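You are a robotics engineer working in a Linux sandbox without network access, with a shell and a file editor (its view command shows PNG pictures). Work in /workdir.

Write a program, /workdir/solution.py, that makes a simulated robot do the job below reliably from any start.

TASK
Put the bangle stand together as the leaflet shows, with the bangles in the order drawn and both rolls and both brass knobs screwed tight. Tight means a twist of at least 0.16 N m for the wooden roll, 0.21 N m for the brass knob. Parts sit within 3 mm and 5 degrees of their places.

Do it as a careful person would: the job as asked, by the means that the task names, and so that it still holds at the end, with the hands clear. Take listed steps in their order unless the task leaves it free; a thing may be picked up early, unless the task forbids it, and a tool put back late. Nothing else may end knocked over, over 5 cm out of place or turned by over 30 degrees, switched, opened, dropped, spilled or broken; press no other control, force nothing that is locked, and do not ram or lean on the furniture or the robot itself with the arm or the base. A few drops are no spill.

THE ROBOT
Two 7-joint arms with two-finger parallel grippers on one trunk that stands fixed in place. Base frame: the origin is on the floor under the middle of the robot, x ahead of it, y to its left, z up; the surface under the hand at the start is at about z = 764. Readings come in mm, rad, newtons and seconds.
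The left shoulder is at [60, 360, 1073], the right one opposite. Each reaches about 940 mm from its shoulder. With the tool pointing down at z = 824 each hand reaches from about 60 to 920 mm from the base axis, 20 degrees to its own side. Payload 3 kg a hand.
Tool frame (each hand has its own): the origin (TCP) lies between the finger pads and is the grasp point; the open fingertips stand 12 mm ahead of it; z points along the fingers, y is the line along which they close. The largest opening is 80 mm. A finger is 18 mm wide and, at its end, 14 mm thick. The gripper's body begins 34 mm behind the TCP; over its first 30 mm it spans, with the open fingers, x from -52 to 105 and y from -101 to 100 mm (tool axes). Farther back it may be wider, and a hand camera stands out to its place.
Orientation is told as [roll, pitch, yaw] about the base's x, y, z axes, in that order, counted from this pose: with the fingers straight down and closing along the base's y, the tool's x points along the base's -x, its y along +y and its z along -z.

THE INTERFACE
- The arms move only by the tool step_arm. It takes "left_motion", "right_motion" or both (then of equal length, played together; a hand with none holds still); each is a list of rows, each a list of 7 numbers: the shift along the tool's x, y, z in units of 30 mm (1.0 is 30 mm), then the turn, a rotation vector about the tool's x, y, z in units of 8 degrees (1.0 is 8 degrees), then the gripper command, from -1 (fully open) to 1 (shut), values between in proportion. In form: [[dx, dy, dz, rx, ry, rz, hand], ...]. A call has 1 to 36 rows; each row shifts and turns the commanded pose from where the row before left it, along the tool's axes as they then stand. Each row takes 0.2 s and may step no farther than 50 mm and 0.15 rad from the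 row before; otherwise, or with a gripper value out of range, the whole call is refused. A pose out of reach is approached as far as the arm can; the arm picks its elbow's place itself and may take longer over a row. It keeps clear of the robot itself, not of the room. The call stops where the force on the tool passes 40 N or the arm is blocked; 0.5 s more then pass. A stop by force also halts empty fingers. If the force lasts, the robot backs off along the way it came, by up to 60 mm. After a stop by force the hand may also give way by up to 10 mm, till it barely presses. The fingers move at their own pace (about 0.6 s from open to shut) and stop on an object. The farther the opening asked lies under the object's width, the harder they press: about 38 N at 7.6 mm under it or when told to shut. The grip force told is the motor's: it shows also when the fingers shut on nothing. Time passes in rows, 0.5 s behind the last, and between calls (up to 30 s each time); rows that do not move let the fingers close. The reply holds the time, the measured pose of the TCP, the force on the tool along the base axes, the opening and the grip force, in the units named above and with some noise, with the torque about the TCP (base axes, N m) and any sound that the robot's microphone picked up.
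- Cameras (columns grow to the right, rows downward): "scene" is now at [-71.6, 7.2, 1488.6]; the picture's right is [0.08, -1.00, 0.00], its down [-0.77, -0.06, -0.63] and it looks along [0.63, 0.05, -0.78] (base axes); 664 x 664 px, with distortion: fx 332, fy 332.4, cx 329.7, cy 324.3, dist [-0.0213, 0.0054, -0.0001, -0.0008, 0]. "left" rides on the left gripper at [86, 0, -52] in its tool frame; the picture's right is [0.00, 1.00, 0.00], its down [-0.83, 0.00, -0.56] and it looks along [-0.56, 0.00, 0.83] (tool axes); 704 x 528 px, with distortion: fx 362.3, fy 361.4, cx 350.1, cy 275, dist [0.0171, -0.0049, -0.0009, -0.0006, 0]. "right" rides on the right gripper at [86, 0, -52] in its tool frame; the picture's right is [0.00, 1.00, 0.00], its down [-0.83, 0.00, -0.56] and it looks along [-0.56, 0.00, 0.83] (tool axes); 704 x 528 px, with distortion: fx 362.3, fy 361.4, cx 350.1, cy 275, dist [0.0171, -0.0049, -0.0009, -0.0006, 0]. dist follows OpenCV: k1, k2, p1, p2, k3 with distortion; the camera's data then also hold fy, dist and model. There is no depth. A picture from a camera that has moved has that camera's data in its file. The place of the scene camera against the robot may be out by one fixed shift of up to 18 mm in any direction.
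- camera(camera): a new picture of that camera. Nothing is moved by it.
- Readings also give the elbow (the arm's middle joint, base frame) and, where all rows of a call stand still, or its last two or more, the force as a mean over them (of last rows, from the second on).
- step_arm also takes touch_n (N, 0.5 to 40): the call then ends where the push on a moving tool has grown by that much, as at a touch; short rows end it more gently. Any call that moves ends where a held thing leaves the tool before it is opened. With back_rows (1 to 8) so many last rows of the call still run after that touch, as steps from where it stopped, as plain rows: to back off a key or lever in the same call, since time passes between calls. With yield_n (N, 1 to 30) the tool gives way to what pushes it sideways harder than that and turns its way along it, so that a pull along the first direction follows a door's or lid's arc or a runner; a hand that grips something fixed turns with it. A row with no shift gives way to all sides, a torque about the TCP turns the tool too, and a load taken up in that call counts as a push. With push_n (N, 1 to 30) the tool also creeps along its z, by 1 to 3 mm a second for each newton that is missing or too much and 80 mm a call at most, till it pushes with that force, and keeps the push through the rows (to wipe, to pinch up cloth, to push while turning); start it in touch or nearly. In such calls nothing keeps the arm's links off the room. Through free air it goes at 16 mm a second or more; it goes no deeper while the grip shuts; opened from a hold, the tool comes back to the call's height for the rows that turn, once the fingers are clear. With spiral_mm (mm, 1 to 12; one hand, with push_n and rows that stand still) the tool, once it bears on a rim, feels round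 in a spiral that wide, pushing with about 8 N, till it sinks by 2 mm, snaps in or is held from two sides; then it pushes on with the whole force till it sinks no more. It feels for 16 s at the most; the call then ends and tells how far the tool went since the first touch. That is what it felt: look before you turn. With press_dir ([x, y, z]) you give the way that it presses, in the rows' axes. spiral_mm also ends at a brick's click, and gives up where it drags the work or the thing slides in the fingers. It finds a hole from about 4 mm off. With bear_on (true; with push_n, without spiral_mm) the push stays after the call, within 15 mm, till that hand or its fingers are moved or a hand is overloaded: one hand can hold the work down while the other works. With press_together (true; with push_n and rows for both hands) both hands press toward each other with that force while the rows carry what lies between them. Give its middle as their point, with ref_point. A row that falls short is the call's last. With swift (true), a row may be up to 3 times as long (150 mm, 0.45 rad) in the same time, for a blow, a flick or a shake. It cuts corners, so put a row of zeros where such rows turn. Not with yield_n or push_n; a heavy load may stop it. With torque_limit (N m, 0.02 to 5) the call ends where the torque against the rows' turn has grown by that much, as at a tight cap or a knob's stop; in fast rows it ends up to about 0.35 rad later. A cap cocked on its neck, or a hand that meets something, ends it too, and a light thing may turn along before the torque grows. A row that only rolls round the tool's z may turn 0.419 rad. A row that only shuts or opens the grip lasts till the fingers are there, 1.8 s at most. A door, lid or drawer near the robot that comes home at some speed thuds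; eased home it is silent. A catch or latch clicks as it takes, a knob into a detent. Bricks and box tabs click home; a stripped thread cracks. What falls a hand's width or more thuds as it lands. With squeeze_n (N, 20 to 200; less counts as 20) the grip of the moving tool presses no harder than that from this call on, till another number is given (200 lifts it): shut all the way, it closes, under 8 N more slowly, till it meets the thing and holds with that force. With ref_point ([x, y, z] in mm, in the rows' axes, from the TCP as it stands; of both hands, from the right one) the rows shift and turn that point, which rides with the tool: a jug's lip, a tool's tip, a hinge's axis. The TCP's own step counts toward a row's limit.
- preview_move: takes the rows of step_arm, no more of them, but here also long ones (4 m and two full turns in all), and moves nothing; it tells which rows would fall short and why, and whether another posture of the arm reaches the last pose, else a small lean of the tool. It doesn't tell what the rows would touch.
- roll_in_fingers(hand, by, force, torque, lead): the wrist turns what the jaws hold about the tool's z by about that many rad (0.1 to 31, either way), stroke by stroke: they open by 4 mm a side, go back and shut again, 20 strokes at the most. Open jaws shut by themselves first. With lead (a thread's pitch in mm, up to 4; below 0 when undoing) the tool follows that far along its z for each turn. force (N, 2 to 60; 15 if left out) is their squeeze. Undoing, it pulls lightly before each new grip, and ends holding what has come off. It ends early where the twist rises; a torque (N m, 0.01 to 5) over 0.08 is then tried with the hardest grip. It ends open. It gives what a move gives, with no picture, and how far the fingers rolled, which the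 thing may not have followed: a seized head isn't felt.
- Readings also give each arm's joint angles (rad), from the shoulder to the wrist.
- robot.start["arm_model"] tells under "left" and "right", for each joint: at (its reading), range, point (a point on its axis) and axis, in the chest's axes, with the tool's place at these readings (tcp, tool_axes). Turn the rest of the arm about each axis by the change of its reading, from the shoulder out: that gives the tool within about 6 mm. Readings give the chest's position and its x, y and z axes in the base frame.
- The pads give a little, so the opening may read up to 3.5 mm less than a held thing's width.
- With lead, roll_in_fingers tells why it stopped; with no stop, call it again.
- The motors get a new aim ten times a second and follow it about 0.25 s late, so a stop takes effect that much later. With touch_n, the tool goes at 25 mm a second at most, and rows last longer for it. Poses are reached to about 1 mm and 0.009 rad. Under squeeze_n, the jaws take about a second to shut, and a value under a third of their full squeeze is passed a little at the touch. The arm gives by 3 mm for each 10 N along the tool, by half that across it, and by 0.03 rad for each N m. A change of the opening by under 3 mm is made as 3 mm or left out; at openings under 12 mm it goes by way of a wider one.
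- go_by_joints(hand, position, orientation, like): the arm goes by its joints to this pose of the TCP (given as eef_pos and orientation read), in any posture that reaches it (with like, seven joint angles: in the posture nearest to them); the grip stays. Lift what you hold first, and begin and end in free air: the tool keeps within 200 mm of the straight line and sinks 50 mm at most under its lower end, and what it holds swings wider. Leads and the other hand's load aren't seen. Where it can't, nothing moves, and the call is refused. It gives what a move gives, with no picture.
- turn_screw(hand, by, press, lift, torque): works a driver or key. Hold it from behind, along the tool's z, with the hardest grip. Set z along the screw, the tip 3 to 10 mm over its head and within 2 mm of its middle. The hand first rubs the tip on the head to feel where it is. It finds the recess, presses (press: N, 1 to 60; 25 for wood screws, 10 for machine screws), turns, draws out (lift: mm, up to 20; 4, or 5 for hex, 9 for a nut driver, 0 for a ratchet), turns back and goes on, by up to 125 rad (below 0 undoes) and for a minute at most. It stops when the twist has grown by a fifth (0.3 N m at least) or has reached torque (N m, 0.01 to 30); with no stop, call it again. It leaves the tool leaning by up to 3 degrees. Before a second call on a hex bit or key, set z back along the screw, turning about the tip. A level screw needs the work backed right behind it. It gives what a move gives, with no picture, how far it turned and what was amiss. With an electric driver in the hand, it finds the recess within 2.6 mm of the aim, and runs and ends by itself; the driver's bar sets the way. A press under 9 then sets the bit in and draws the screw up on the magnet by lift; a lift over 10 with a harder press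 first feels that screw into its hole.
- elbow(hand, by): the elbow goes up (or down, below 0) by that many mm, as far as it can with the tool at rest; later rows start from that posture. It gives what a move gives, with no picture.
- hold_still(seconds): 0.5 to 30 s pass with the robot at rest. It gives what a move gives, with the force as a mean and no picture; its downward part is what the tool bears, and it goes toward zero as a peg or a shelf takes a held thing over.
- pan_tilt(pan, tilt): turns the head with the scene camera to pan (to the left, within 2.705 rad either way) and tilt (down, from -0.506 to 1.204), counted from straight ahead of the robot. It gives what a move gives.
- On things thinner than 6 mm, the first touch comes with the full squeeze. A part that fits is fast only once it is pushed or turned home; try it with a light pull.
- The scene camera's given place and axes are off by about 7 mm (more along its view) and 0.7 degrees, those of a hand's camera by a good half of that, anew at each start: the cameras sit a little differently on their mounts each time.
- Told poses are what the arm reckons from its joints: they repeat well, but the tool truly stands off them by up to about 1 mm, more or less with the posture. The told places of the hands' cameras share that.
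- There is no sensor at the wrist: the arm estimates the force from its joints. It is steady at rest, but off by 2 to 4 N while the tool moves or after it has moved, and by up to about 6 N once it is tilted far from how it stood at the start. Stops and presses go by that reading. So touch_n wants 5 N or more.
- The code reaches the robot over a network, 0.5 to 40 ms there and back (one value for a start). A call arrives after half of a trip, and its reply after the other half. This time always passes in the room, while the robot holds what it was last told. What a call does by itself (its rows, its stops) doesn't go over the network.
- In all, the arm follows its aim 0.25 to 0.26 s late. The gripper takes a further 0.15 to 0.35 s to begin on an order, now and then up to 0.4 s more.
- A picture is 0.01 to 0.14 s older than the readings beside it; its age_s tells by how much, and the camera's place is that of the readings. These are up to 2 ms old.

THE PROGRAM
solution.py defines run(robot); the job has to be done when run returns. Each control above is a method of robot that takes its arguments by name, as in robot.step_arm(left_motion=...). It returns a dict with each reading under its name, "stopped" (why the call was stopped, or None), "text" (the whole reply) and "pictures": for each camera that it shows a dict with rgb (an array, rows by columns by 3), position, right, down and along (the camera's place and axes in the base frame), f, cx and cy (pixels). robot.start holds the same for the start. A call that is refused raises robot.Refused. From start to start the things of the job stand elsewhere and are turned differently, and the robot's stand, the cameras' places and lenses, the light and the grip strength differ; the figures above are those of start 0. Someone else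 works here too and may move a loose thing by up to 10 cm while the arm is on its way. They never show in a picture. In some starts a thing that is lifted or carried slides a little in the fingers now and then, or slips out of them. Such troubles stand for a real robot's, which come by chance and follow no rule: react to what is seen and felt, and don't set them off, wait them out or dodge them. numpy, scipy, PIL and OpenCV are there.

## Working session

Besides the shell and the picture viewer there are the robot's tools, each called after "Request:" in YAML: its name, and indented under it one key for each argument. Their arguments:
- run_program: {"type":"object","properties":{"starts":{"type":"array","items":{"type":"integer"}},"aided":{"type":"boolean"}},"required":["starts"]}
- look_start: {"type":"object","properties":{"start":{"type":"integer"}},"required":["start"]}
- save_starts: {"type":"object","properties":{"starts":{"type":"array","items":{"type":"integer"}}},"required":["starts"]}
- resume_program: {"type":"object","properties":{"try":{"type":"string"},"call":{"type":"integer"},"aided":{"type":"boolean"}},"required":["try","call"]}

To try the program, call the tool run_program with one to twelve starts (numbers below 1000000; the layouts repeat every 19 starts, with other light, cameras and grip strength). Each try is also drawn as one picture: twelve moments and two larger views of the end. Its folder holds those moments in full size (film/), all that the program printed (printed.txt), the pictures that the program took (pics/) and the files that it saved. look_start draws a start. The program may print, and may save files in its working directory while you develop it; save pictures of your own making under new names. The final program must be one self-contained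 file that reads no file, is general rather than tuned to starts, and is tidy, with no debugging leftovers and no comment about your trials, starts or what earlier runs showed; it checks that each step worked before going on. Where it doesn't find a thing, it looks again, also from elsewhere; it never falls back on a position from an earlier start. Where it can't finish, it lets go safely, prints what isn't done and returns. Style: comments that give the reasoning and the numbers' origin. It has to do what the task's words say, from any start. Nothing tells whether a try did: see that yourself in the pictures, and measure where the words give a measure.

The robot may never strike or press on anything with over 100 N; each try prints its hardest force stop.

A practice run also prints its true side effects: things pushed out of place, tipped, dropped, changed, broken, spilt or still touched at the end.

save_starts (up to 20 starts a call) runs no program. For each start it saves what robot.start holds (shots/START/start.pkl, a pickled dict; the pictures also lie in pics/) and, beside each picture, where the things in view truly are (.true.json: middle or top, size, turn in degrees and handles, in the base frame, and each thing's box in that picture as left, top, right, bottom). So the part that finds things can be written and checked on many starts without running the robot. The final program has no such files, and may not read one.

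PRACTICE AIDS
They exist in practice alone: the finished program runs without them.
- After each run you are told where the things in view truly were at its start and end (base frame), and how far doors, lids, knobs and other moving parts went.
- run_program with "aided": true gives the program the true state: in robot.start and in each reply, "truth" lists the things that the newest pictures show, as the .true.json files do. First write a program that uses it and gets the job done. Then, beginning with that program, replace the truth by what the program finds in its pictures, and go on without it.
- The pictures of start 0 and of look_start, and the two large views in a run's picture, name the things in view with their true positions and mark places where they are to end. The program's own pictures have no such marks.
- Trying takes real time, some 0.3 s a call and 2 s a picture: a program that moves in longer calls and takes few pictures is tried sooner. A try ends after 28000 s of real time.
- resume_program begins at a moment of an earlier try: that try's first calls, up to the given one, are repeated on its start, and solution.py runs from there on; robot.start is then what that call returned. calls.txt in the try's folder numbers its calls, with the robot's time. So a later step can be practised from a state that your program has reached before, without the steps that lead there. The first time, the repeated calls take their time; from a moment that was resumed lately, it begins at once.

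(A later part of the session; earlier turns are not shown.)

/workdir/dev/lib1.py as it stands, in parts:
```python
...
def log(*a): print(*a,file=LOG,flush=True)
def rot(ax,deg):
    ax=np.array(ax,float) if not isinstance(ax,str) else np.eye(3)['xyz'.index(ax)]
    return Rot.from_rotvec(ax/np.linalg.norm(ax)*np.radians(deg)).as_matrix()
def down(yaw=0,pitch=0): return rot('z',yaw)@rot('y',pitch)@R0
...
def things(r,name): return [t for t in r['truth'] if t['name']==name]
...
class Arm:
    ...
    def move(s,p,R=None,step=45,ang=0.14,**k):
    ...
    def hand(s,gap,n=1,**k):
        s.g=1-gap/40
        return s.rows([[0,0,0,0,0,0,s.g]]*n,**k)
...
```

```bash
cd /workdir; sed -E 's/ None \[\]//; s/\[\] *$//; s/\.0([],)])/\1/g' runs/008_start75/log.txt | cut -c1-220 | sed -n '3,70p'
```

```text
touch t 12.2 p [545.3, 79.6, 864] yaw 0.0 F [0.1, 0.8, -0.9] T [0.06, -0.01, 0.01] g 41.1 30.1 | roll [([545, 79, 845], -90, 0)] base [([545, 22], -90)] [] stopped in row 6 (left hand): the force on the tool changed by a
spiral t 29.3 p [543.7, 73.8, 861.8] yaw 0.0 F [3.6, 0.2, 6.5] T [0.24, -0.03, 0.03] g 41.1 29.9 | roll [([543, 74, 843], -90, 0)] base [([544, 16], -90)] [] None ['the left tool went since the first touch: [-2.3, -5.4, 
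open t 30.9 p [543.6, 73.7, 861.8] yaw 0.0 F [1.3, 0.3, -1] T [0.12, 0.09, 0.07] g 54.1 0.0 | roll [([544, 74, 843], -90, 0)] base [([544, 16], -90)] 
stroke t 37.8 p [541.9, 72.2, 853.9] yaw 2.203 F [1.2, -1.8, 10.2] T [0.21, 0.27, 0.02] g 41.7 17.6 | roll [([541, 73, 842], -33, 0)] base [([541, 15], -90)] 
back t 43.0 p [540.7, 74.1, 855.5] yaw 1.225 F [-0.3, 1.1, -0.5] T [-0.05, -0.03, 0.05] g 53.7 0.1 | roll [([541, 73, 842], -33, 0)] base [([541, 15], -90)] 
stroke t 48.7 p [541.2, 73.9, 853.8] yaw 2.208 F [-3.4, 1.6, 10.4] T [0.03, 0.2, 0.03] g 40.9 17.9 | roll [([541, 73, 841], 24, 0)] base [([542, 15], -90)] 
back t 54.3 p [541.2, 74.4, 855.4] yaw 1.23 F [1, 1.1, -0.1] T [0.01, 0.14, 0.04] g 53.9 0.0 | roll [([541, 73, 841], 24, 0)] base [([542, 15], -90)] 
stroke t 60.1 p [540.9, 74.2, 854.1] yaw 2.208 F [-3.5, 2.6, 9.5] T [0.07, 0.2, 0.05] g 41.5 17.6 | roll [([541, 74, 840], 81, 0)] base [([542, 16], -90)] 
back t 65.7 p [541.2, 74.1, 854] yaw 1.232 F [-0.3, 0.9, 0.2] T [-0.01, 0.04, -0.05] g 54.5 0.1 | roll [([541, 74, 840], 81, 0)] base [([542, 16], -90)] 
stroke t 71.5 p [541.3, 73.7, 852.7] yaw 2.203 F [-3.9, -0.2, 8.9] T [0.21, -0.03, 0.09] g 40.9 19.2 | roll [([541, 74, 838], 137, 0)] base [([542, 16], -90)] 
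back t 76.7 p [541.4, 74.7, 852.7] yaw 1.234 F [-0.4, 0.4, 0.9] T [0.07, 0, 0.04] g 53.9 0.0 | roll [([541, 74, 839], 137, 0)] base [([542, 16], -90)] 
stroke t 82.2 p [541.8, 74, 850.7] yaw 2.218 F [-0.4, 2, 8] T [0.05, -0.03, 0.24] g 41.0 16.3 | roll [([542, 74, 838], -154, 0)] base [([497, 37], -140)] 
back t 87.6 p [541.1, 74.3, 851.6] yaw 1.227 F [0.3, -0.1, -0.3] T [0.16, 0.07, -0.02] g 54.0 0.1 | roll [([542, 74, 838], -154, 0)] base [([497, 37], -140)] 
stroke t 93.4 p [542.1, 73.2, 849.7] yaw 2.21 F [-2.8, 0.1, 11.1] T [0.18, -0.04, 0.38] g 41.2 16.9 | roll [([541, 74, 838], -86, 0)] base [([559, 18], -73)] 
back t 99.0 p [541.2, 74.6, 850] yaw 1.231 F [0.9, 1.3, -1] T [0, 0.14, 0.05] g 54.2 0.1 | roll [([541, 74, 838], -86, 0)] base [([559, 18], -73)] 
shut t 101.7 p [541.4, 74.2, 849.8] yaw 1.22 F [-8.2, 6.3, 20.2] T [-0.15, 0.14, 0.04] g 41.6 18.3 | roll [([541, 74, 838], -86, 0)] base [([559, 18], -73)] 
 t 103.1 p [542.6, 72.3, 848.2] yaw 0.836 F [-4.4, 1.1, 19.2] T [-0.11, 0.04, 0.39] g 41.6 18.3 | roll [([543, 73, 838], -95, 0)] base [([552, 16], -81)] 
 t 104.4 p [543.4, 72.7, 847.9] yaw 0.443 F [-1.4, 1.3, 20.1] T [0.17, 0.32, 0.56] g 41.7 18.2 | roll [([544, 73, 838], -116, 0)] base [([532, 16], -102)] 
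 t 105.7 p [543.7, 72.4, 847.9] yaw 0.04 F [0.2, 2.2, 21.1] T [-0.07, 0.2, 0.55] g 41.8 18.8 | roll [([544, 72, 838], -138, 0)] base [([512, 24], -124)] 
 t 107.1 p [543.9, 73.1, 847.9] yaw -0.353 F [0, 3.2, 20.1] T [-0.05, 0.17, 0.59] g 41.9 18.6 | roll [([545, 73, 838], -160, 0)] base [([496, 40], -146)] 
 t 108.4 p [543.7, 73.2, 847.9] yaw -0.759 F [-1.7, 3, 21.1] T [0.03, 0.12, 0.42] g 41.8 18.4 | roll [([544, 72, 838], -173, 0)] base [([490, 51], -159)] 
 t 109.7 p [543.6, 72.9, 847.9] yaw -1.159 F [0.1, -0.1, 18.6] T [-0.03, 0.14, 0.6] g 41.9 18.7 | roll [([544, 71, 838], 177, 0)] base [([487, 60], -169)] 
 t 111.0 p [543.7, 72.9, 847.9] yaw -1.557 F [0.8, -0.1, 19.5] T [-0.09, 0.25, 0.55] g 41.8 18.5 | roll [([544, 71, 838], 175, 0)] base [([486, 62], -171)] 
 t 112.4 p [543.6, 72.8, 847.9] yaw -1.962 F [0.7, 0.6, 20.7] T [0.02, 0.51, 0.45] g 41.2 16.3 | roll [([543, 71, 838], 170, 0)] base [([485, 67], -176)] 
 t 113.7 p [543, 73, 847.9] yaw -2.358 F [0.3, 1.4, 18.7] T [0.18, 0.3, 0.57] g 41.9 19.0 | roll [([542, 72, 838], 153, 0)] base [([486, 85], 166)] 
 t 115.0 p [543.3, 72.9, 847.9] yaw -2.761 F [0, 1.7, 21] T [0.23, 0.43, 0.63] g 41.9 18.7 | roll [([542, 72, 838], 137, 0)] base [([491, 100], 151)] 
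 t 116.4 p [543.7, 73.2, 847.9] yaw 3.124 F [2.4, 0.6, 18.8] T [0.23, 0.25, 0.55] g 41.4 17.5 | roll [([542, 73, 838], 125, 0)] base [([499, 111], 138)] 
 t 117.7 p [543.4, 73.2, 847.9] yaw 2.724 F [-1.7, 2.5, 22.4] T [0.29, 0.29, 0.4] g 41.7 18.0 | roll [([542, 73, 838], 104, 0)] base [([515, 124], 118)] 
 t 119.0 p [543.2, 72.7, 847.9] yaw 2.325 F [0.6, -0.2, 18.6] T [0.18, 0.06, 0.65] g 41.8 18.7 | roll [([542, 73, 838], 83, 0)] base [([536, 131], 97)] 
open t 120.4 p [543.1, 72.4, 847.9] yaw 2.325 F [0.3, 1.4, 0.4] T [-0.07, 0.02, 0.06] g 53.8 0.0 | roll [([542, 73, 838], 83, 0)] base [([536, 130], 96)] 
back t 124.3 p [541.5, 74, 847.9] yaw 1.23 F [-0.7, 0.9, 4.7] T [0.03, 0.05, 0.03] g 53.8 0.0 | roll [([542, 73, 838], 83, 0)] base [([536, 130], 96)] 
shut t 127.0 p [541.8, 73.8, 847.8] yaw 1.227 F [-3.6, 4.2, 21.6] T [0.15, 0.35, 0.11] g 41.2 18.3 | roll [([541, 73, 838], 82, 0)] base [([535, 131], 96)] 
 t 128.3 p [544, 72.6, 848.1] yaw 0.85 F [-1.6, 0, 20.8] T [0.24, 0.27, 0.44] g 41.2 18.4 | roll [([544, 72, 838], 61, 0)] base [([559, 128], 75)] 
 t 129.6 p [544.5, 72.6, 848.1] yaw 0.445 F [1.9, 0, 19.7] T [0.04, 0.26, 0.63] g 41.4 18.2 | roll [([543, 72, 838], 61, 0)] base [([559, 128], 75)] 
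 t 131.0 p [544.2, 72.4, 848.1] yaw 0.047 F [0.1, -1.3, 19.9] T [0.15, 0.18, 0.6] g 41.4 18.5 | roll [([543, 72, 838], 60, 0)] base [([558, 128], 74)] 
 t 132.3 p [544.4, 72.7, 848.1] yaw -0.349 F [0.4, -2.1, 20] T [0.22, 0.05, 0.6] g 42.0 19.9 | roll [([543, 73, 838], 49, 0)] base [([570, 124], 62)] 
 t 133.6 p [543.9, 72.4, 848.1] yaw -0.756 F [0.4, -1, 20] T [0.17, -0.07, 0.62] g 41.2 18.1 | roll [([543, 73, 838], 36, 0)] base [([581, 117], 50)] 
 t 135.0 p [543, 71.8, 847.6] yaw -1.159 F [1.7, -2.5, 20] T [-0.08, 0.52, 0.44] g 41.4 18.3 | roll [([543, 72, 838], 14, 0)] base [([594, 99], 28)] 
 t 136.3 p [543.1, 71.6, 847.6] yaw -1.552 F [0.4, -4.1, 20.8] T [0.19, 0.43, 0.6] g 41.4 18.9 | roll [([543, 72, 838], -8, 0)] base [([601, 78], 6)] 
 t 137.6 p [542.6, 72, 847.8] yaw -1.957 F [-2.3, -2.3, 21.4] T [-0.01, 0.19, 0.48] g 41.4 18.5 | roll [([543, 72, 838], -31, 0)] base [([598, 55], -18)] 
 t 138.9 p [542.2, 72.2, 847.8] yaw -2.356 F [-1.1, -0.3, 19.8] T [0.11, 0.27, 0.57] g 41.6 19.0 | roll [([542, 72, 838], -53, 0)] base [([587, 36], -39)] 
 t 140.3 p [541.5, 72.2, 847.9] yaw -2.756 F [-2.8, -2.1, 21.5] T [0.23, 0.18, 0.61] g 41.6 19.3 | roll [([542, 72, 838], -75, 0)] base [([569, 21], -61)] 
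 t 141.6 p [541.7, 72.2, 847.9] yaw 3.124 F [-1.1, -1.1, 18.6] T [0.24, 0.25, 0.44] g 41.7 18.8 | roll [([542, 72, 838], -98, 0)] base [([548, 14], -85)] 
 t 142.9 p [541.5, 72.6, 847.9] yaw 2.726 F [-2.6, -1.7, 19.9] T [0.2, 0.29, 0.56] g 41.8 20.1 | roll [([542, 72, 838], -120, 0)] base [([526, 17], -106)] 
 t 144.3 p [542.4, 73.8, 847.7] yaw 2.332 F [-1.4, 3.7, 19.3] T [0.05, 0.12, 0.48] g 41.8 19.3 | roll [([542, 74, 838], -142, 0)] base [([507, 28], -128)] 
open t 146.2 p [542, 74, 847.7] yaw 2.336 F [1.5, -0.4, -0.7] T [0.13, 0.15, -0.01] g 53.8 0.1 | roll [([542, 74, 838], -142, 0)] base [([507, 28], -128)] 
back t 150.1 p [541.3, 74.4, 847.9] yaw 1.232 F [-0.4, -0.7, 2.1] T [0.21, 0.09, 0.09] g 53.8 0.1 | roll [([542, 74, 838], -142, 0)] base [([507, 28], -128)] 
shut t 152.7 p [541.6, 74.5, 847.9] yaw 1.227 F [-6.8, 3.2, 21.1] T [0.35, 0.27, -0.05] g 41.5 29.8 | roll [([541, 74, 838], -141, 0)] base [([506, 28], -128)] 
 t 154.0 p [543.2, 73.3, 847.7] yaw 0.843 F [-0.6, 1.9, 20.3] T [0.3, 0.33, 0.65] g 41.5 29.6 | roll [([543, 73, 838], -163, 0)] base [([493, 44], -149)] 
 t 155.4 p [543.9, 73.1, 847.8] yaw 0.448 F [1.4, 1.4, 19] T [-0.1, 0.36, 0.72] g 41.5 29.9 | roll [([544, 73, 838], 174, 0)] base [([486, 65], -172)] 
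 t 156.7 p [543.9, 73.1, 847.8] yaw 0.049 F [1, 1.9, 19.6] T [-0.03, 0.36, 0.66] g 41.5 29.7 | roll [([544, 73, 838], 151, 0)] base [([488, 88], 165)] 
 t 158.0 p [543.8, 73.1, 847.8] yaw -0.351 F [1.2, 1.1, 20.2] T [-0.02, 0.25, 0.56] g 41.5 29.9 | roll [([544, 73, 838], 128, 0)] base [([498, 108], 142)] 
 t 159.4 p [544, 72.7, 847.8] yaw -0.758 F [2.3, -1.1, 20] T [-0.07, 0.29, 0.48] g 41.5 30.5 | roll [([544, 73, 838], 105, 0)] base [([516, 123], 119)] 
 t 160.7 p [544, 72.9, 847.8] yaw -1.154 F [3.3, -0.8, 18.5] T [0.15, 0.39, 0.61] g 41.5 29.9 | roll [([544, 73, 838], 83, 0)] base [([538, 130], 96)] 
 t 162.0 p [543.8, 72.3, 847.9] yaw -1.559 F [4, -0.9, 18.3] T [0.04, 0.38, 0.54] g 41.5 30.0 | roll [([544, 72, 838], 59, 0)] base [([561, 128], 73)] 
 t 163.4 p [543.4, 72.1, 847.9] yaw -1.955 F [2.3, -0.9, 19.2] T [0.15, 0.45, 0.64] g 41.5 30.1 | roll [([543, 72, 838], 37, 0)] base [([580, 117], 51)] 
 t 164.7 p [543, 71.7, 847.8] yaw -2.356 F [0.4, -1.5, 20.2] T [0.23, 0.19, 0.5] g 41.5 30.3 | roll [([543, 72, 838], 14, 0)] base [([595, 99], 28)] 
 t 166.0 p [542.8, 71.3, 847.8] yaw -2.754 F [-0.5, -2.5, 19.9] T [0.28, 0.32, 0.65] g 41.5 30.1 | roll [([543, 71, 838], -9, 0)] base [([601, 76], 5)] 
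 t 167.3 p [542, 71.4, 847.7] yaw 3.128 F [-1.5, -4.2, 20.2] T [0.44, 0.15, 0.65] g 41.5 29.7 | roll [([542, 71, 838], -32, 0)] base [([597, 53], -18)] 
 t 168.7 p [541.7, 71.6, 847.7] yaw 2.723 F [-1, -1.1, 19.7] T [0.29, 0.35, 0.39] g 41.5 29.7 | roll [([542, 71, 838], -55, 0)] base [([585, 33], -41)] 
 t 170.0 p [541.6, 71.8, 847.7] yaw 2.321 F [0, -1.4, 19.7] T [0.28, 0.44, 0.56] g 41.5 29.9 | roll [([542, 71, 838], -78, 0)] base [([567, 19], -64)] 
open t 172.0 p [541.1, 71.7, 847.8] yaw 2.323 F [1.2, 0.3, 1.2] T [0.15, 0.23, 0.03] g 53.5 0.1 | roll [([541, 71, 838], -78, 0)] base [([566, 19], -64)] 
back t 175.9 p [541.1, 74.6, 847.8] yaw 1.232 F [0.2, 1, 3] T [0.08, 0.07, 0.01] g 53.5 0.0 | roll [([541, 71, 838], -78, 0)] base [([567, 19], -64)] 
```

```bash
cd /workdir
grep -il -E "crack|sound|heard" runs/008*/log.txt; cat dev/cam.py dev/mont.py; python - <<'E'
import pickle,cv2,numpy as np
ims=[]
for s,n in ((1,'sl0'),(5,'sr0'),(8,'sl1'),(15,'sr1')):
    d=pickle.load(open(f'runs/004_start{s}/{n}.pkl','rb')); ims.append(d['pic']['rgb'][::-1,::-1,::-1])
cv2.imwrite('v/m.png',np.vstack([np.hstack(ims[:2]),np.hstack(ims[2:])]))
E
```

```text
import numpy as np, cv2
def project(pic,P):
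    P=np.asarray(P,float); d=P-pic['position']
    z=d@pic['along']; x=d@pic['right']/z; y=d@pic['down']/z
    k1,k2,p1,p2,k3=pic['dist']; r2=x*x+y*y; f=1+k1*r2+k2*r2**2+k3*r2**3
    xd=x*f+2*p1*x*y+p2*(r2+2*x*x); yd=y*f+p1*(r2+2*y*y)+2*p2*x*y
    return np.stack([pic['cx']+pic['f']*xd,pic['cy']+pic['fy']*yd],-1)
import sys
from PIL import Image
# usage: mont.py out cols [-r] [-s scale] files
a=sys.argv[1:]; out=a.pop(0); cols=int(a.pop(0)); r=False; sc=1
while a[0].startswith('-'):
    o=a.pop(0)
    if o=='-r': r=True
    if o=='-s': sc=float(a.pop(0))
ims=[Image.open(f).convert('RGB') for f in a]
ims=[i.rotate(180) if r else i for i in ims]
ims=[i.resize((int(i.width*sc),int(i.height*sc)),Image.LANCZOS) for i in ims]
w=max(i.width for i in ims);h=max(i.height for i in ims)
M=Image.new('RGB',(w*cols,h*((len(ims)+cols-1)//cols)))
for k,i in enumerate(ims): M.paste(i,((k%cols)*w,(k//cols)*h))
M.save(out)
```

View /workdir/v/m.png

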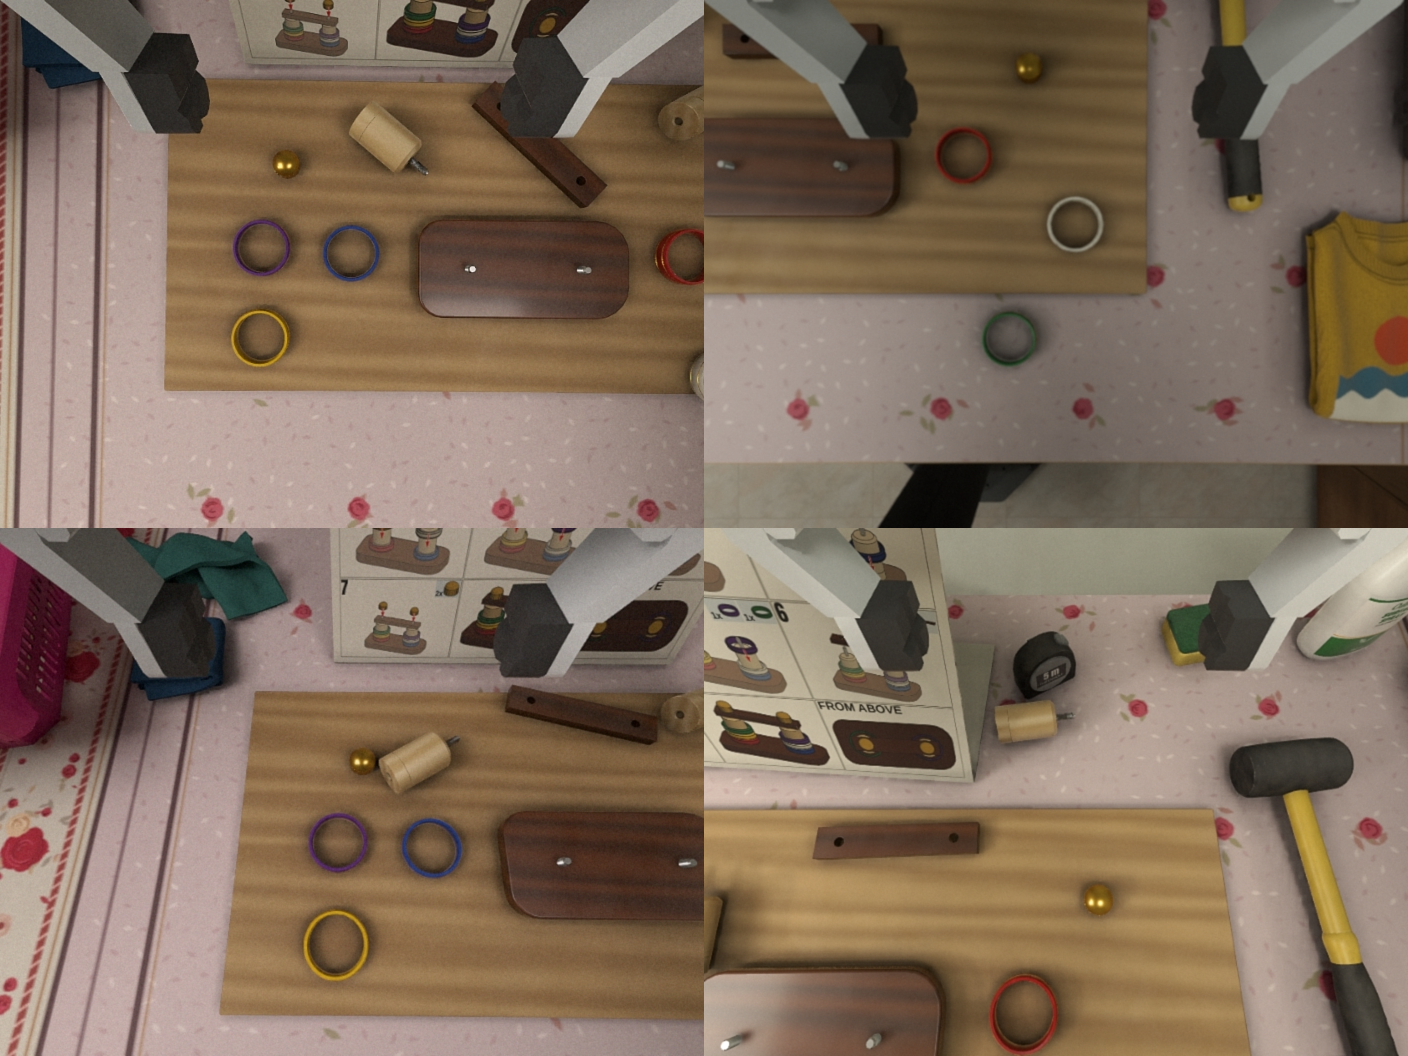

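```bash
cd /workdir; cat > dev/lay.py <<'E'
import json,glob,numpy as np,pickle
def layout(s):
    T={}
    fs=sorted(glob.glob(f'/workdir/shots/{s}/pics/*.true.json'))
    out=[]
    def add(t):
        if not any(o['name']==t['name'] and np.linalg.norm(np.subtract(o['centre'],t['centre']))<30 for o in out): out.append(t)
    for f in fs:
        for t in json.load(open(f))['things']: add(t)
    for f in glob.glob(f'/workdir/runs/004_start{s}/*.pkl'):
        for t in pickle.load(open(f,'rb'))['truth']: add(t)
    return out
if __name__=='__main__':
  for s in range(19):
    T=layout(s); g=lambda n:[t for t in T if t['name'].endswith(n)]
    b=np.array(g('base')[0]['centre'][:2]); d=lambda p:(int(np.hypot(p[0]-60,p[1]-360)),int(np.hypot(p[0]-60,p[1]+360)))
    print(s,b,'Lstud',d(b+[0,60]),'Rstud',d(b-[0,60]),'knob',d(b+[110,250])[0],d(b+[110,-250])[1],'| bar',[(list(map(int,np.array(t['centre'][:2])-b)),t['yaw'],t['tilt'],d(t['centre'])) for t in g('bar')],'rolls',[(list(map(int,np.array(t['centre'][:2])-b)),t['yaw'],min(d(t['centre']))) for t in g('roll')],'leaf',[(list(map(int,np.array(t['centre'][:2])-b)),t['yaw']) for t in g('leaflet')])
E
python dev/lay.py | sed 's/\.0//g'
```

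```text
0 [595.  70.] Lstud (582, 725) Rstud (639, 650) knob 646 669 | bar [([120, 0], -90, 0, (716, 783))] rolls [([131, 190], 176, 673), ([155, -176], -174, 735)] leaf [([351, 116], -96)]
1 [545.  20.] Lstud (560, 654) Rstud (628, 581) knob 601 609 | bar [([134, -21], 47, 0, (716, 715))] rolls [([127, 136], -130, 645), ([176, -196], -62, 686)] leaf [([319, 89], -90)]
2 [595. -30.] Lstud (628, 662) Rstud (699, 599) knob 660 649 | bar [([124, -36], -105, 0, (784, 721))] rolls [([177, 105], 157, 766), ([170, -219], 133, 713)] leaf [([348, 122], -86)]
3 [545.  20.] Lstud (560, 654) Rstud (628, 581) knob 601 609 | bar [([148, -30], 71, 0, (733, 723))] rolls [([182, 216], -61, 678), ([110, -165], -90, 632)] leaf [([347, 111], -91)]
4 [545. -30.] Lstud (586, 622) Rstud (661, 555) knob 611 600 | bar [([162, -79], -112, 0, (799, 693))] rolls [([185, 205], 146, 695), ([194, -225], -118, 687)] leaf [([329, 82], -89)]
5 [645.  20.] Lstud (648, 732) Rstud (708, 666) knob 700 707 | bar [([138, -8], -90, 0, (802, 813))] rolls [([175, 137], -30, 786), ([276, -141], -131, 893)] leaf [([340, 109], -93)]
6 [595.  20.] Lstud (603, 692) Rstud (668, 623) knob 651 657 | bar [([190, 184], 84, 0, (741, 918))] rolls [([179, 6], -41, 788), ([98, -25], 116, 725)] leaf [([354, 129], -92)]
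7 [594. -73.] Lstud (651, 636) Rstud (726, 580) knob 669 645 | bar [([143, -31], 49, 0, (820, 723))] rolls [([115, 122], -141, 719), ([175, -186], -13, 716)] leaf [([334, 92], -88)]
8 [695. -80.] Lstud (740, 720) Rstud (808, 672) knob 768 745 | bar [([171, -2], 75, 0, (919, 852))] rolls [([110, 184], -149, 787), ([177, -143], -161, 823)] leaf [([345, 74], -90)]
9 [645.  20.] Lstud (648, 732) Rstud (708, 666) knob 700 707 | bar [([120, 0], -90, 0, (782, 800))] rolls [([181, 164], 74, 785), ([181, -41], -106, 837)] leaf [([325, 80], -90)]
10 [693. -26.] Lstud (712, 745) Rstud (774, 689) knob 755 747 | bar [([120, 3], -89, 0, (844, 824))] rolls [([179, 42], 146, 881), ([102, 178], 152, 763)] leaf [([348, 114], -93)]
11 [692. -28.] Lstud (712, 743) Rstud (774, 688) knob 754 746 | bar [([120, 2], -89, 0, (845, 822))] rolls [([188, 137], -33, 857), ([153, -160], -122, 803)] leaf [([366, 120], -83)]
12 [595. -30.] Lstud (628, 662) Rstud (699, 599) knob 660 649 | bar [([168, -14], 112, 0, (810, 770))] rolls [([180, 218], 39, 735), ([117, -195], -125, 665)] leaf []
13 [ 532. -134.] Lstud (641, 551) Rstud (727, 500) knob 631 582 | bar [([182, 34], -96, 0, (799, 703))] rolls [([119, 179], 158, 669), ([177, -221], 98, 649)] leaf [([338, 120], -94)]
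14 [595.  20.] Lstud (603, 692) Rstud (668, 623) knob 651 657 | bar [([171, 174], 86, 0, (725, 897))] rolls [([128, -9], 167, 749), ([184, -123], -61, 763)] leaf []
15 [545. -30.] Lstud (586, 622) Rstud (661, 555) knob 611 600 | bar [([169, -46], 92, 0, (786, 713))] rolls [([92, 129], 2, 633), ([307, -186], -172, 804)] leaf [([346, 87], -94)]
16 [545. -30.] Lstud (586, 622) Rstud (661, 555) knob 611 600 | bar [([142, 1], 45, 0, (737, 709))] rolls [([174, 120], -79, 712), ([155, -152], -32, 664)] leaf [([362, 102], -83)]
17 [645. -80.] Lstud (697, 676) Rstud (769, 625) knob 720 695 | bar [([167, -40], 112, 0, (892, 789))] rolls [([112, 115], -68, 769), ([152, -187], 11, 742)] leaf []
18 [545.  20.] Lstud (560, 654) Rstud (628, 581) knob 601 609 | bar [([151, -32], 60, 0, (736, 724))] rolls [([110, 165], -90, 620), ([173, -214], -46, 678)] leaf [([352, 110], -84)]
```

```bash
cd /workdir; python - <<'E'
import pickle,cv2,numpy as np
ims=[]
for n in ('003_start18/side0','003_start18/side2','003_start18/pre','003_start18/over'):
    d=pickle.load(open(f'runs/{n}.pkl','rb')); ims.append(d['pic']['rgb'][::-1,::-1,::-1]); print(n,d['pic']['position'],d['pic']['along'])
cv2.imwrite('v/m.png',np.vstack([np.hstack(ims[:2]),np.hstack(ims[2:])]))
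E
```

```text
003_start18/side0 [515.1 184.  870.3] [ 0.9334  0.0011 -0.359 ]
003_start18/side2 [434.1  80.1 867. ] [ 0.8558 -0.0063 -0.5172]
003_start18/pre [568.9 184.7 885.1] [ 5.616e-01  6.000e-04 -8.274e-01]
003_start18/over [459.8  78.9 923.2] [ 0.562   0.0013 -0.8272]
```

View /workdir/v/m.png

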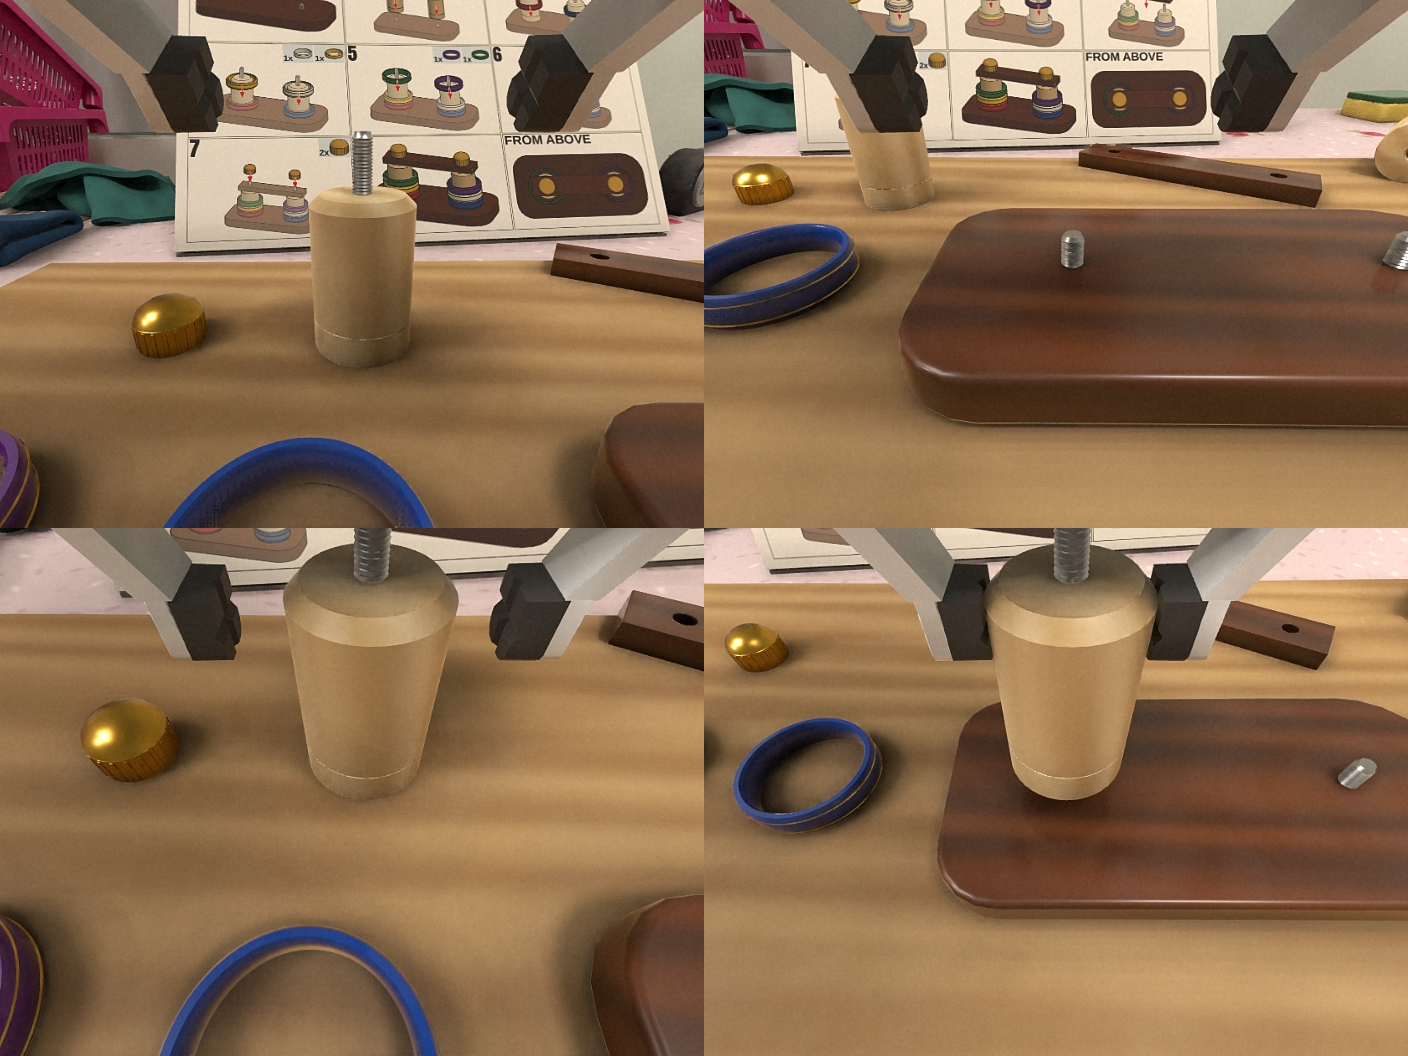

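```bash
cd /workdir; df -h . | tail -1; du -sh runs; ls runs/008_start37/pics | head; cat runs/008_start37/pics/*left.json | head -c 700; echo; ls -la runs/008_start37/pics | head -5; cat dev/ex4.py | head -30
```

```text
/dev/vda        252G  1.8G   80G   3% /
341M	runs
000_left.json
000_left.png
000_right.json
000_right.png
000_scene.json
000_scene.png
010_left.json
010_left.png
017_left.json
017_left.png
{"position": [514.7, 235.7, 1107.2], "right": [0.0009, 1.0, -0.0], "down": [0.8266, -0.0008, 0.5628], "along": [0.5628, -0.0006, -0.8266], "f": 362.3, "cx": 350.1, "cy": 275.0, "fy": 361.4, "dist": [0.0171, -0.0049, -0.0009, -0.0006, 0], "model": "radial", "age_s": 0.037}{"position": [459.2, 79.8, 924.5], "right": [0.0021, 1.0, 0.001], "down": [0.8266, -0.0023, 0.563], "along": [0.563, -0.0003, -0.8266], "f": 362.3, "cx": 350.1, "cy": 275.0, "fy": 361.4, "dist": [0.0171, -0.0049, -0.0009, -0.0006, 0], "model": "radial", "age_s": 0.037}{"position": [512.0, -5.9, 910.3], "right": [-0.9414, 0.3372, -0.0006], "down": [0.279, 0.7799, 0.5602], "along": [0.1894, 0.5273, -0.8284], "f": 362.3, "cx": 
total 7448
drwxr-xr-x 2 agent agent   4096 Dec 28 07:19 .
drwxr-xr-x 4 agent agent   4096 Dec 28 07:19 ..
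-rw-r--r-- 1 agent agent    272 Jan  1  1970 000_left.json
-rw-r--r-- 1 agent agent 481354 Jan  1  1970 000_left.png
def run(robot):
    b=Bot(robot); h='left'
    # pictures of the left hand from the right camera
    b.move(h,[520,60,960],down(0,0))
    Rr=rot('z',90)@rot('y',-56)@R0
    b.move('right',[520,-230,1060],Rr); b.pic('right','hand_side')
    b.move(h,[520,60,960],down(90,0)); b.pic('right','hand_front')
    b.move(h,[520,60,960],down(-90,0)); b.pic('right','hand_back')
    b.move('right',[500,-350,1050],down())
    b.move(h,[520,100,900],down(0,0))
    # controller precision
    for d in ([0.3,0,0],[0.3,0,0],[0.3,0,0],[0.3,0,0],[-0.3,0,0],[-.3,0,0],[-.3,0,0],[0,0,0],[0,0,0],[0,.3,0],[0,.3,0],[0,.3,0],[0,0,0.3],[0,0,0.3],[0,0,.3],[30,0,0],[-30,0,0],[0,0,0],[0,30,0],[0,-30,0]):
        r=b.call('step_arm',left_motion=[[d[0]/30,d[1]/30,d[2]/30,0,0,0,-1]]); log(d,brief(r,h))
    b.hand(h,42)
    for a in (-25,-35,-45,-60):
        R=down(-90,a); b.move(h,[450,100,900],R); b.move(h,[450,100,764+max(25,8+105*np.sin(np.radians(-a))-34*np.cos(np.radians(a)))],R)
        r=b.move(h,[450,100,765],R,step=3,touch_n=5); log(a,brief(r,h)); b.move(h,[450,100,900],R)
    b.move(h,[450,100,900],down(-180,0));
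    for a in (45,55,65,75,90):
        R=down(-225,a); b.move(h,[470,100,900],R); b.move(h,[470,100,764+max(25,25+52*np.sin(np.radians(a))-34*np.cos(np.radians(a)))],R)
        r=b.move(h,[470,100,765],R,step=3,touch_n=5); log(a,brief(r,h),r['left_joint angles']); 
        if a in(65,90): b.pic('scene')
        b.move(h,[470,100,900],R)
    b.move(h,[450,100,900],down(-180,0));
    for a in (20,30,45):
        R=rot('x',a)@down(-180,0); b.move(h,[450,100,900],R); b.move(h,[450,100,764+max(35,8+101*np.sin(np.radians(a))-34*np.cos(np.radians(a)))],R)
        r=b.move(h,[450,100,765],R,step=3,touch_n=5); log('x',a,brief(r,h)); b.move(h,[450,100,900],R)
```

```bash
cd /workdir; cat > dev/ex8.py <<'E'
def run(robot):
    A={h:Arm(robot,h) for h in('left','right')}; rng=np.random.default_rng(int(re.search(r'start(\d+)',os.getcwd()).group(1)))
    base=np.array(things(robot.start,'bangle stand base')[0]['centre']); T=[]
    def pic(a,name):
        r=a.pic(name)
        for t in r['truth']:
            if not any(o['name']==t['name'] and np.linalg.norm(np.subtract(o['centre'],t['centre']))<40 for o in T): T.append(t)
    def go(a,p,yaw,pitch=0,tilt=np.eye(3)):
        while abs(yaw-a.yaw)>100:
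            a.yaw+=np.sign(yaw-a.yaw)*100; a.move(a.cp,down(a.yaw))
        a.yaw=yaw; return a.move(p,tilt@down(yaw,pitch))
    for h,s in(('left',1),('right',-1)):
        a=A[h]; a.yaw=0
        go(a,[base[0]-20,base[1]+s*215,1080],0,34); pic(a,f'sv0_{h}')
        go(a,[min(base[0]+130,710),base[1]+s*170,1080],0,12); pic(a,f'sv1_{h}')
        go(a,[330,s*480,1080],0)
    r=robot.camera(camera='scene'); pickle.dump(dict(pic=r['pictures']['scene'],truth=r['truth']),open('scene.pkl','wb'))
    t=time.time(); r=robot.preview_move(left_motion=[[-5,0,0,0,0,0,-1],[-30,0,0,0,0,0,-1],[30,0,0,0,0,0,-1]]); log(time.time()-t,{k:v for k,v in r.items()})
    t=time.time(); r=robot.preview_move(left_motion=[[-5,0,0,0,0,0,-1],[0,0,0,0,0,20,-1],[0,0,5,0,0,0,-1]]); log(time.time()-t,{k:v for k,v in r.items()})
    t=time.time(); r=robot.preview_move(left_motion=[[0,-30,0,0,0,0,-1]]); log(time.time()-t,{k:v for k,v in r.items()})
    t=time.time(); r=robot.preview_move(left_motion=[[0,0,0,0,0,-20,-1],[0,0,0,0,0,-20,-1]]); log(time.time()-t,{k:v for k,v in r.items()})
    for h,s in(('left',1),('right',-1)):
        a=A[h]
        for i,(yaw,dx,z) in enumerate(((0,0,940),(-90*s,0,990),(-180*s,0,920),(70*s,0,900))):
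            a.hand([80,42,20,60][i]); go(a,[base[0]+dx,base[1]+s*60,z],yaw); pic(a,f'base{i}_{h}')
        for i,t in enumerate([t for t in T if any(t['name'].endswith(n) for n in('bangle','roll','knob','bar')) and (t['centre'][1]-base[1])*s>0.1*s]):
            k=t['name'].split()[-1]; c=np.array(t['centre']); 
            p=np.array([min(c[0],base[0]+170),c[1],max(c[2]+85,935 if c[2]>800 else 0)])+rng.normal(0,3,3)
            d=p[:2]-[60,s*360]; tilt=np.eye(3)
            if np.linalg.norm(d)>785: tilt=rot([d[1],-d[0],0],20)
            a.move([*a.cp[:2],930]); a.hand(dict(bangle=71,roll=54,knob=40,bar=44)[k])
            yaw=rng.uniform(-200,50)*s if c[0]<base[0]+200 else 0
            go(a,[*p[:2],max(930,p[2])],yaw,0,tilt); a.move(p); pic(a,f'hov{i}_{k}_{h}')
        a.move([*a.cp[:2],1000]); go(a,[330,s*480,1080],0)
E
cat dev/lib1.py dev/ex8.py > solution.py
```

```text
(no output)
```

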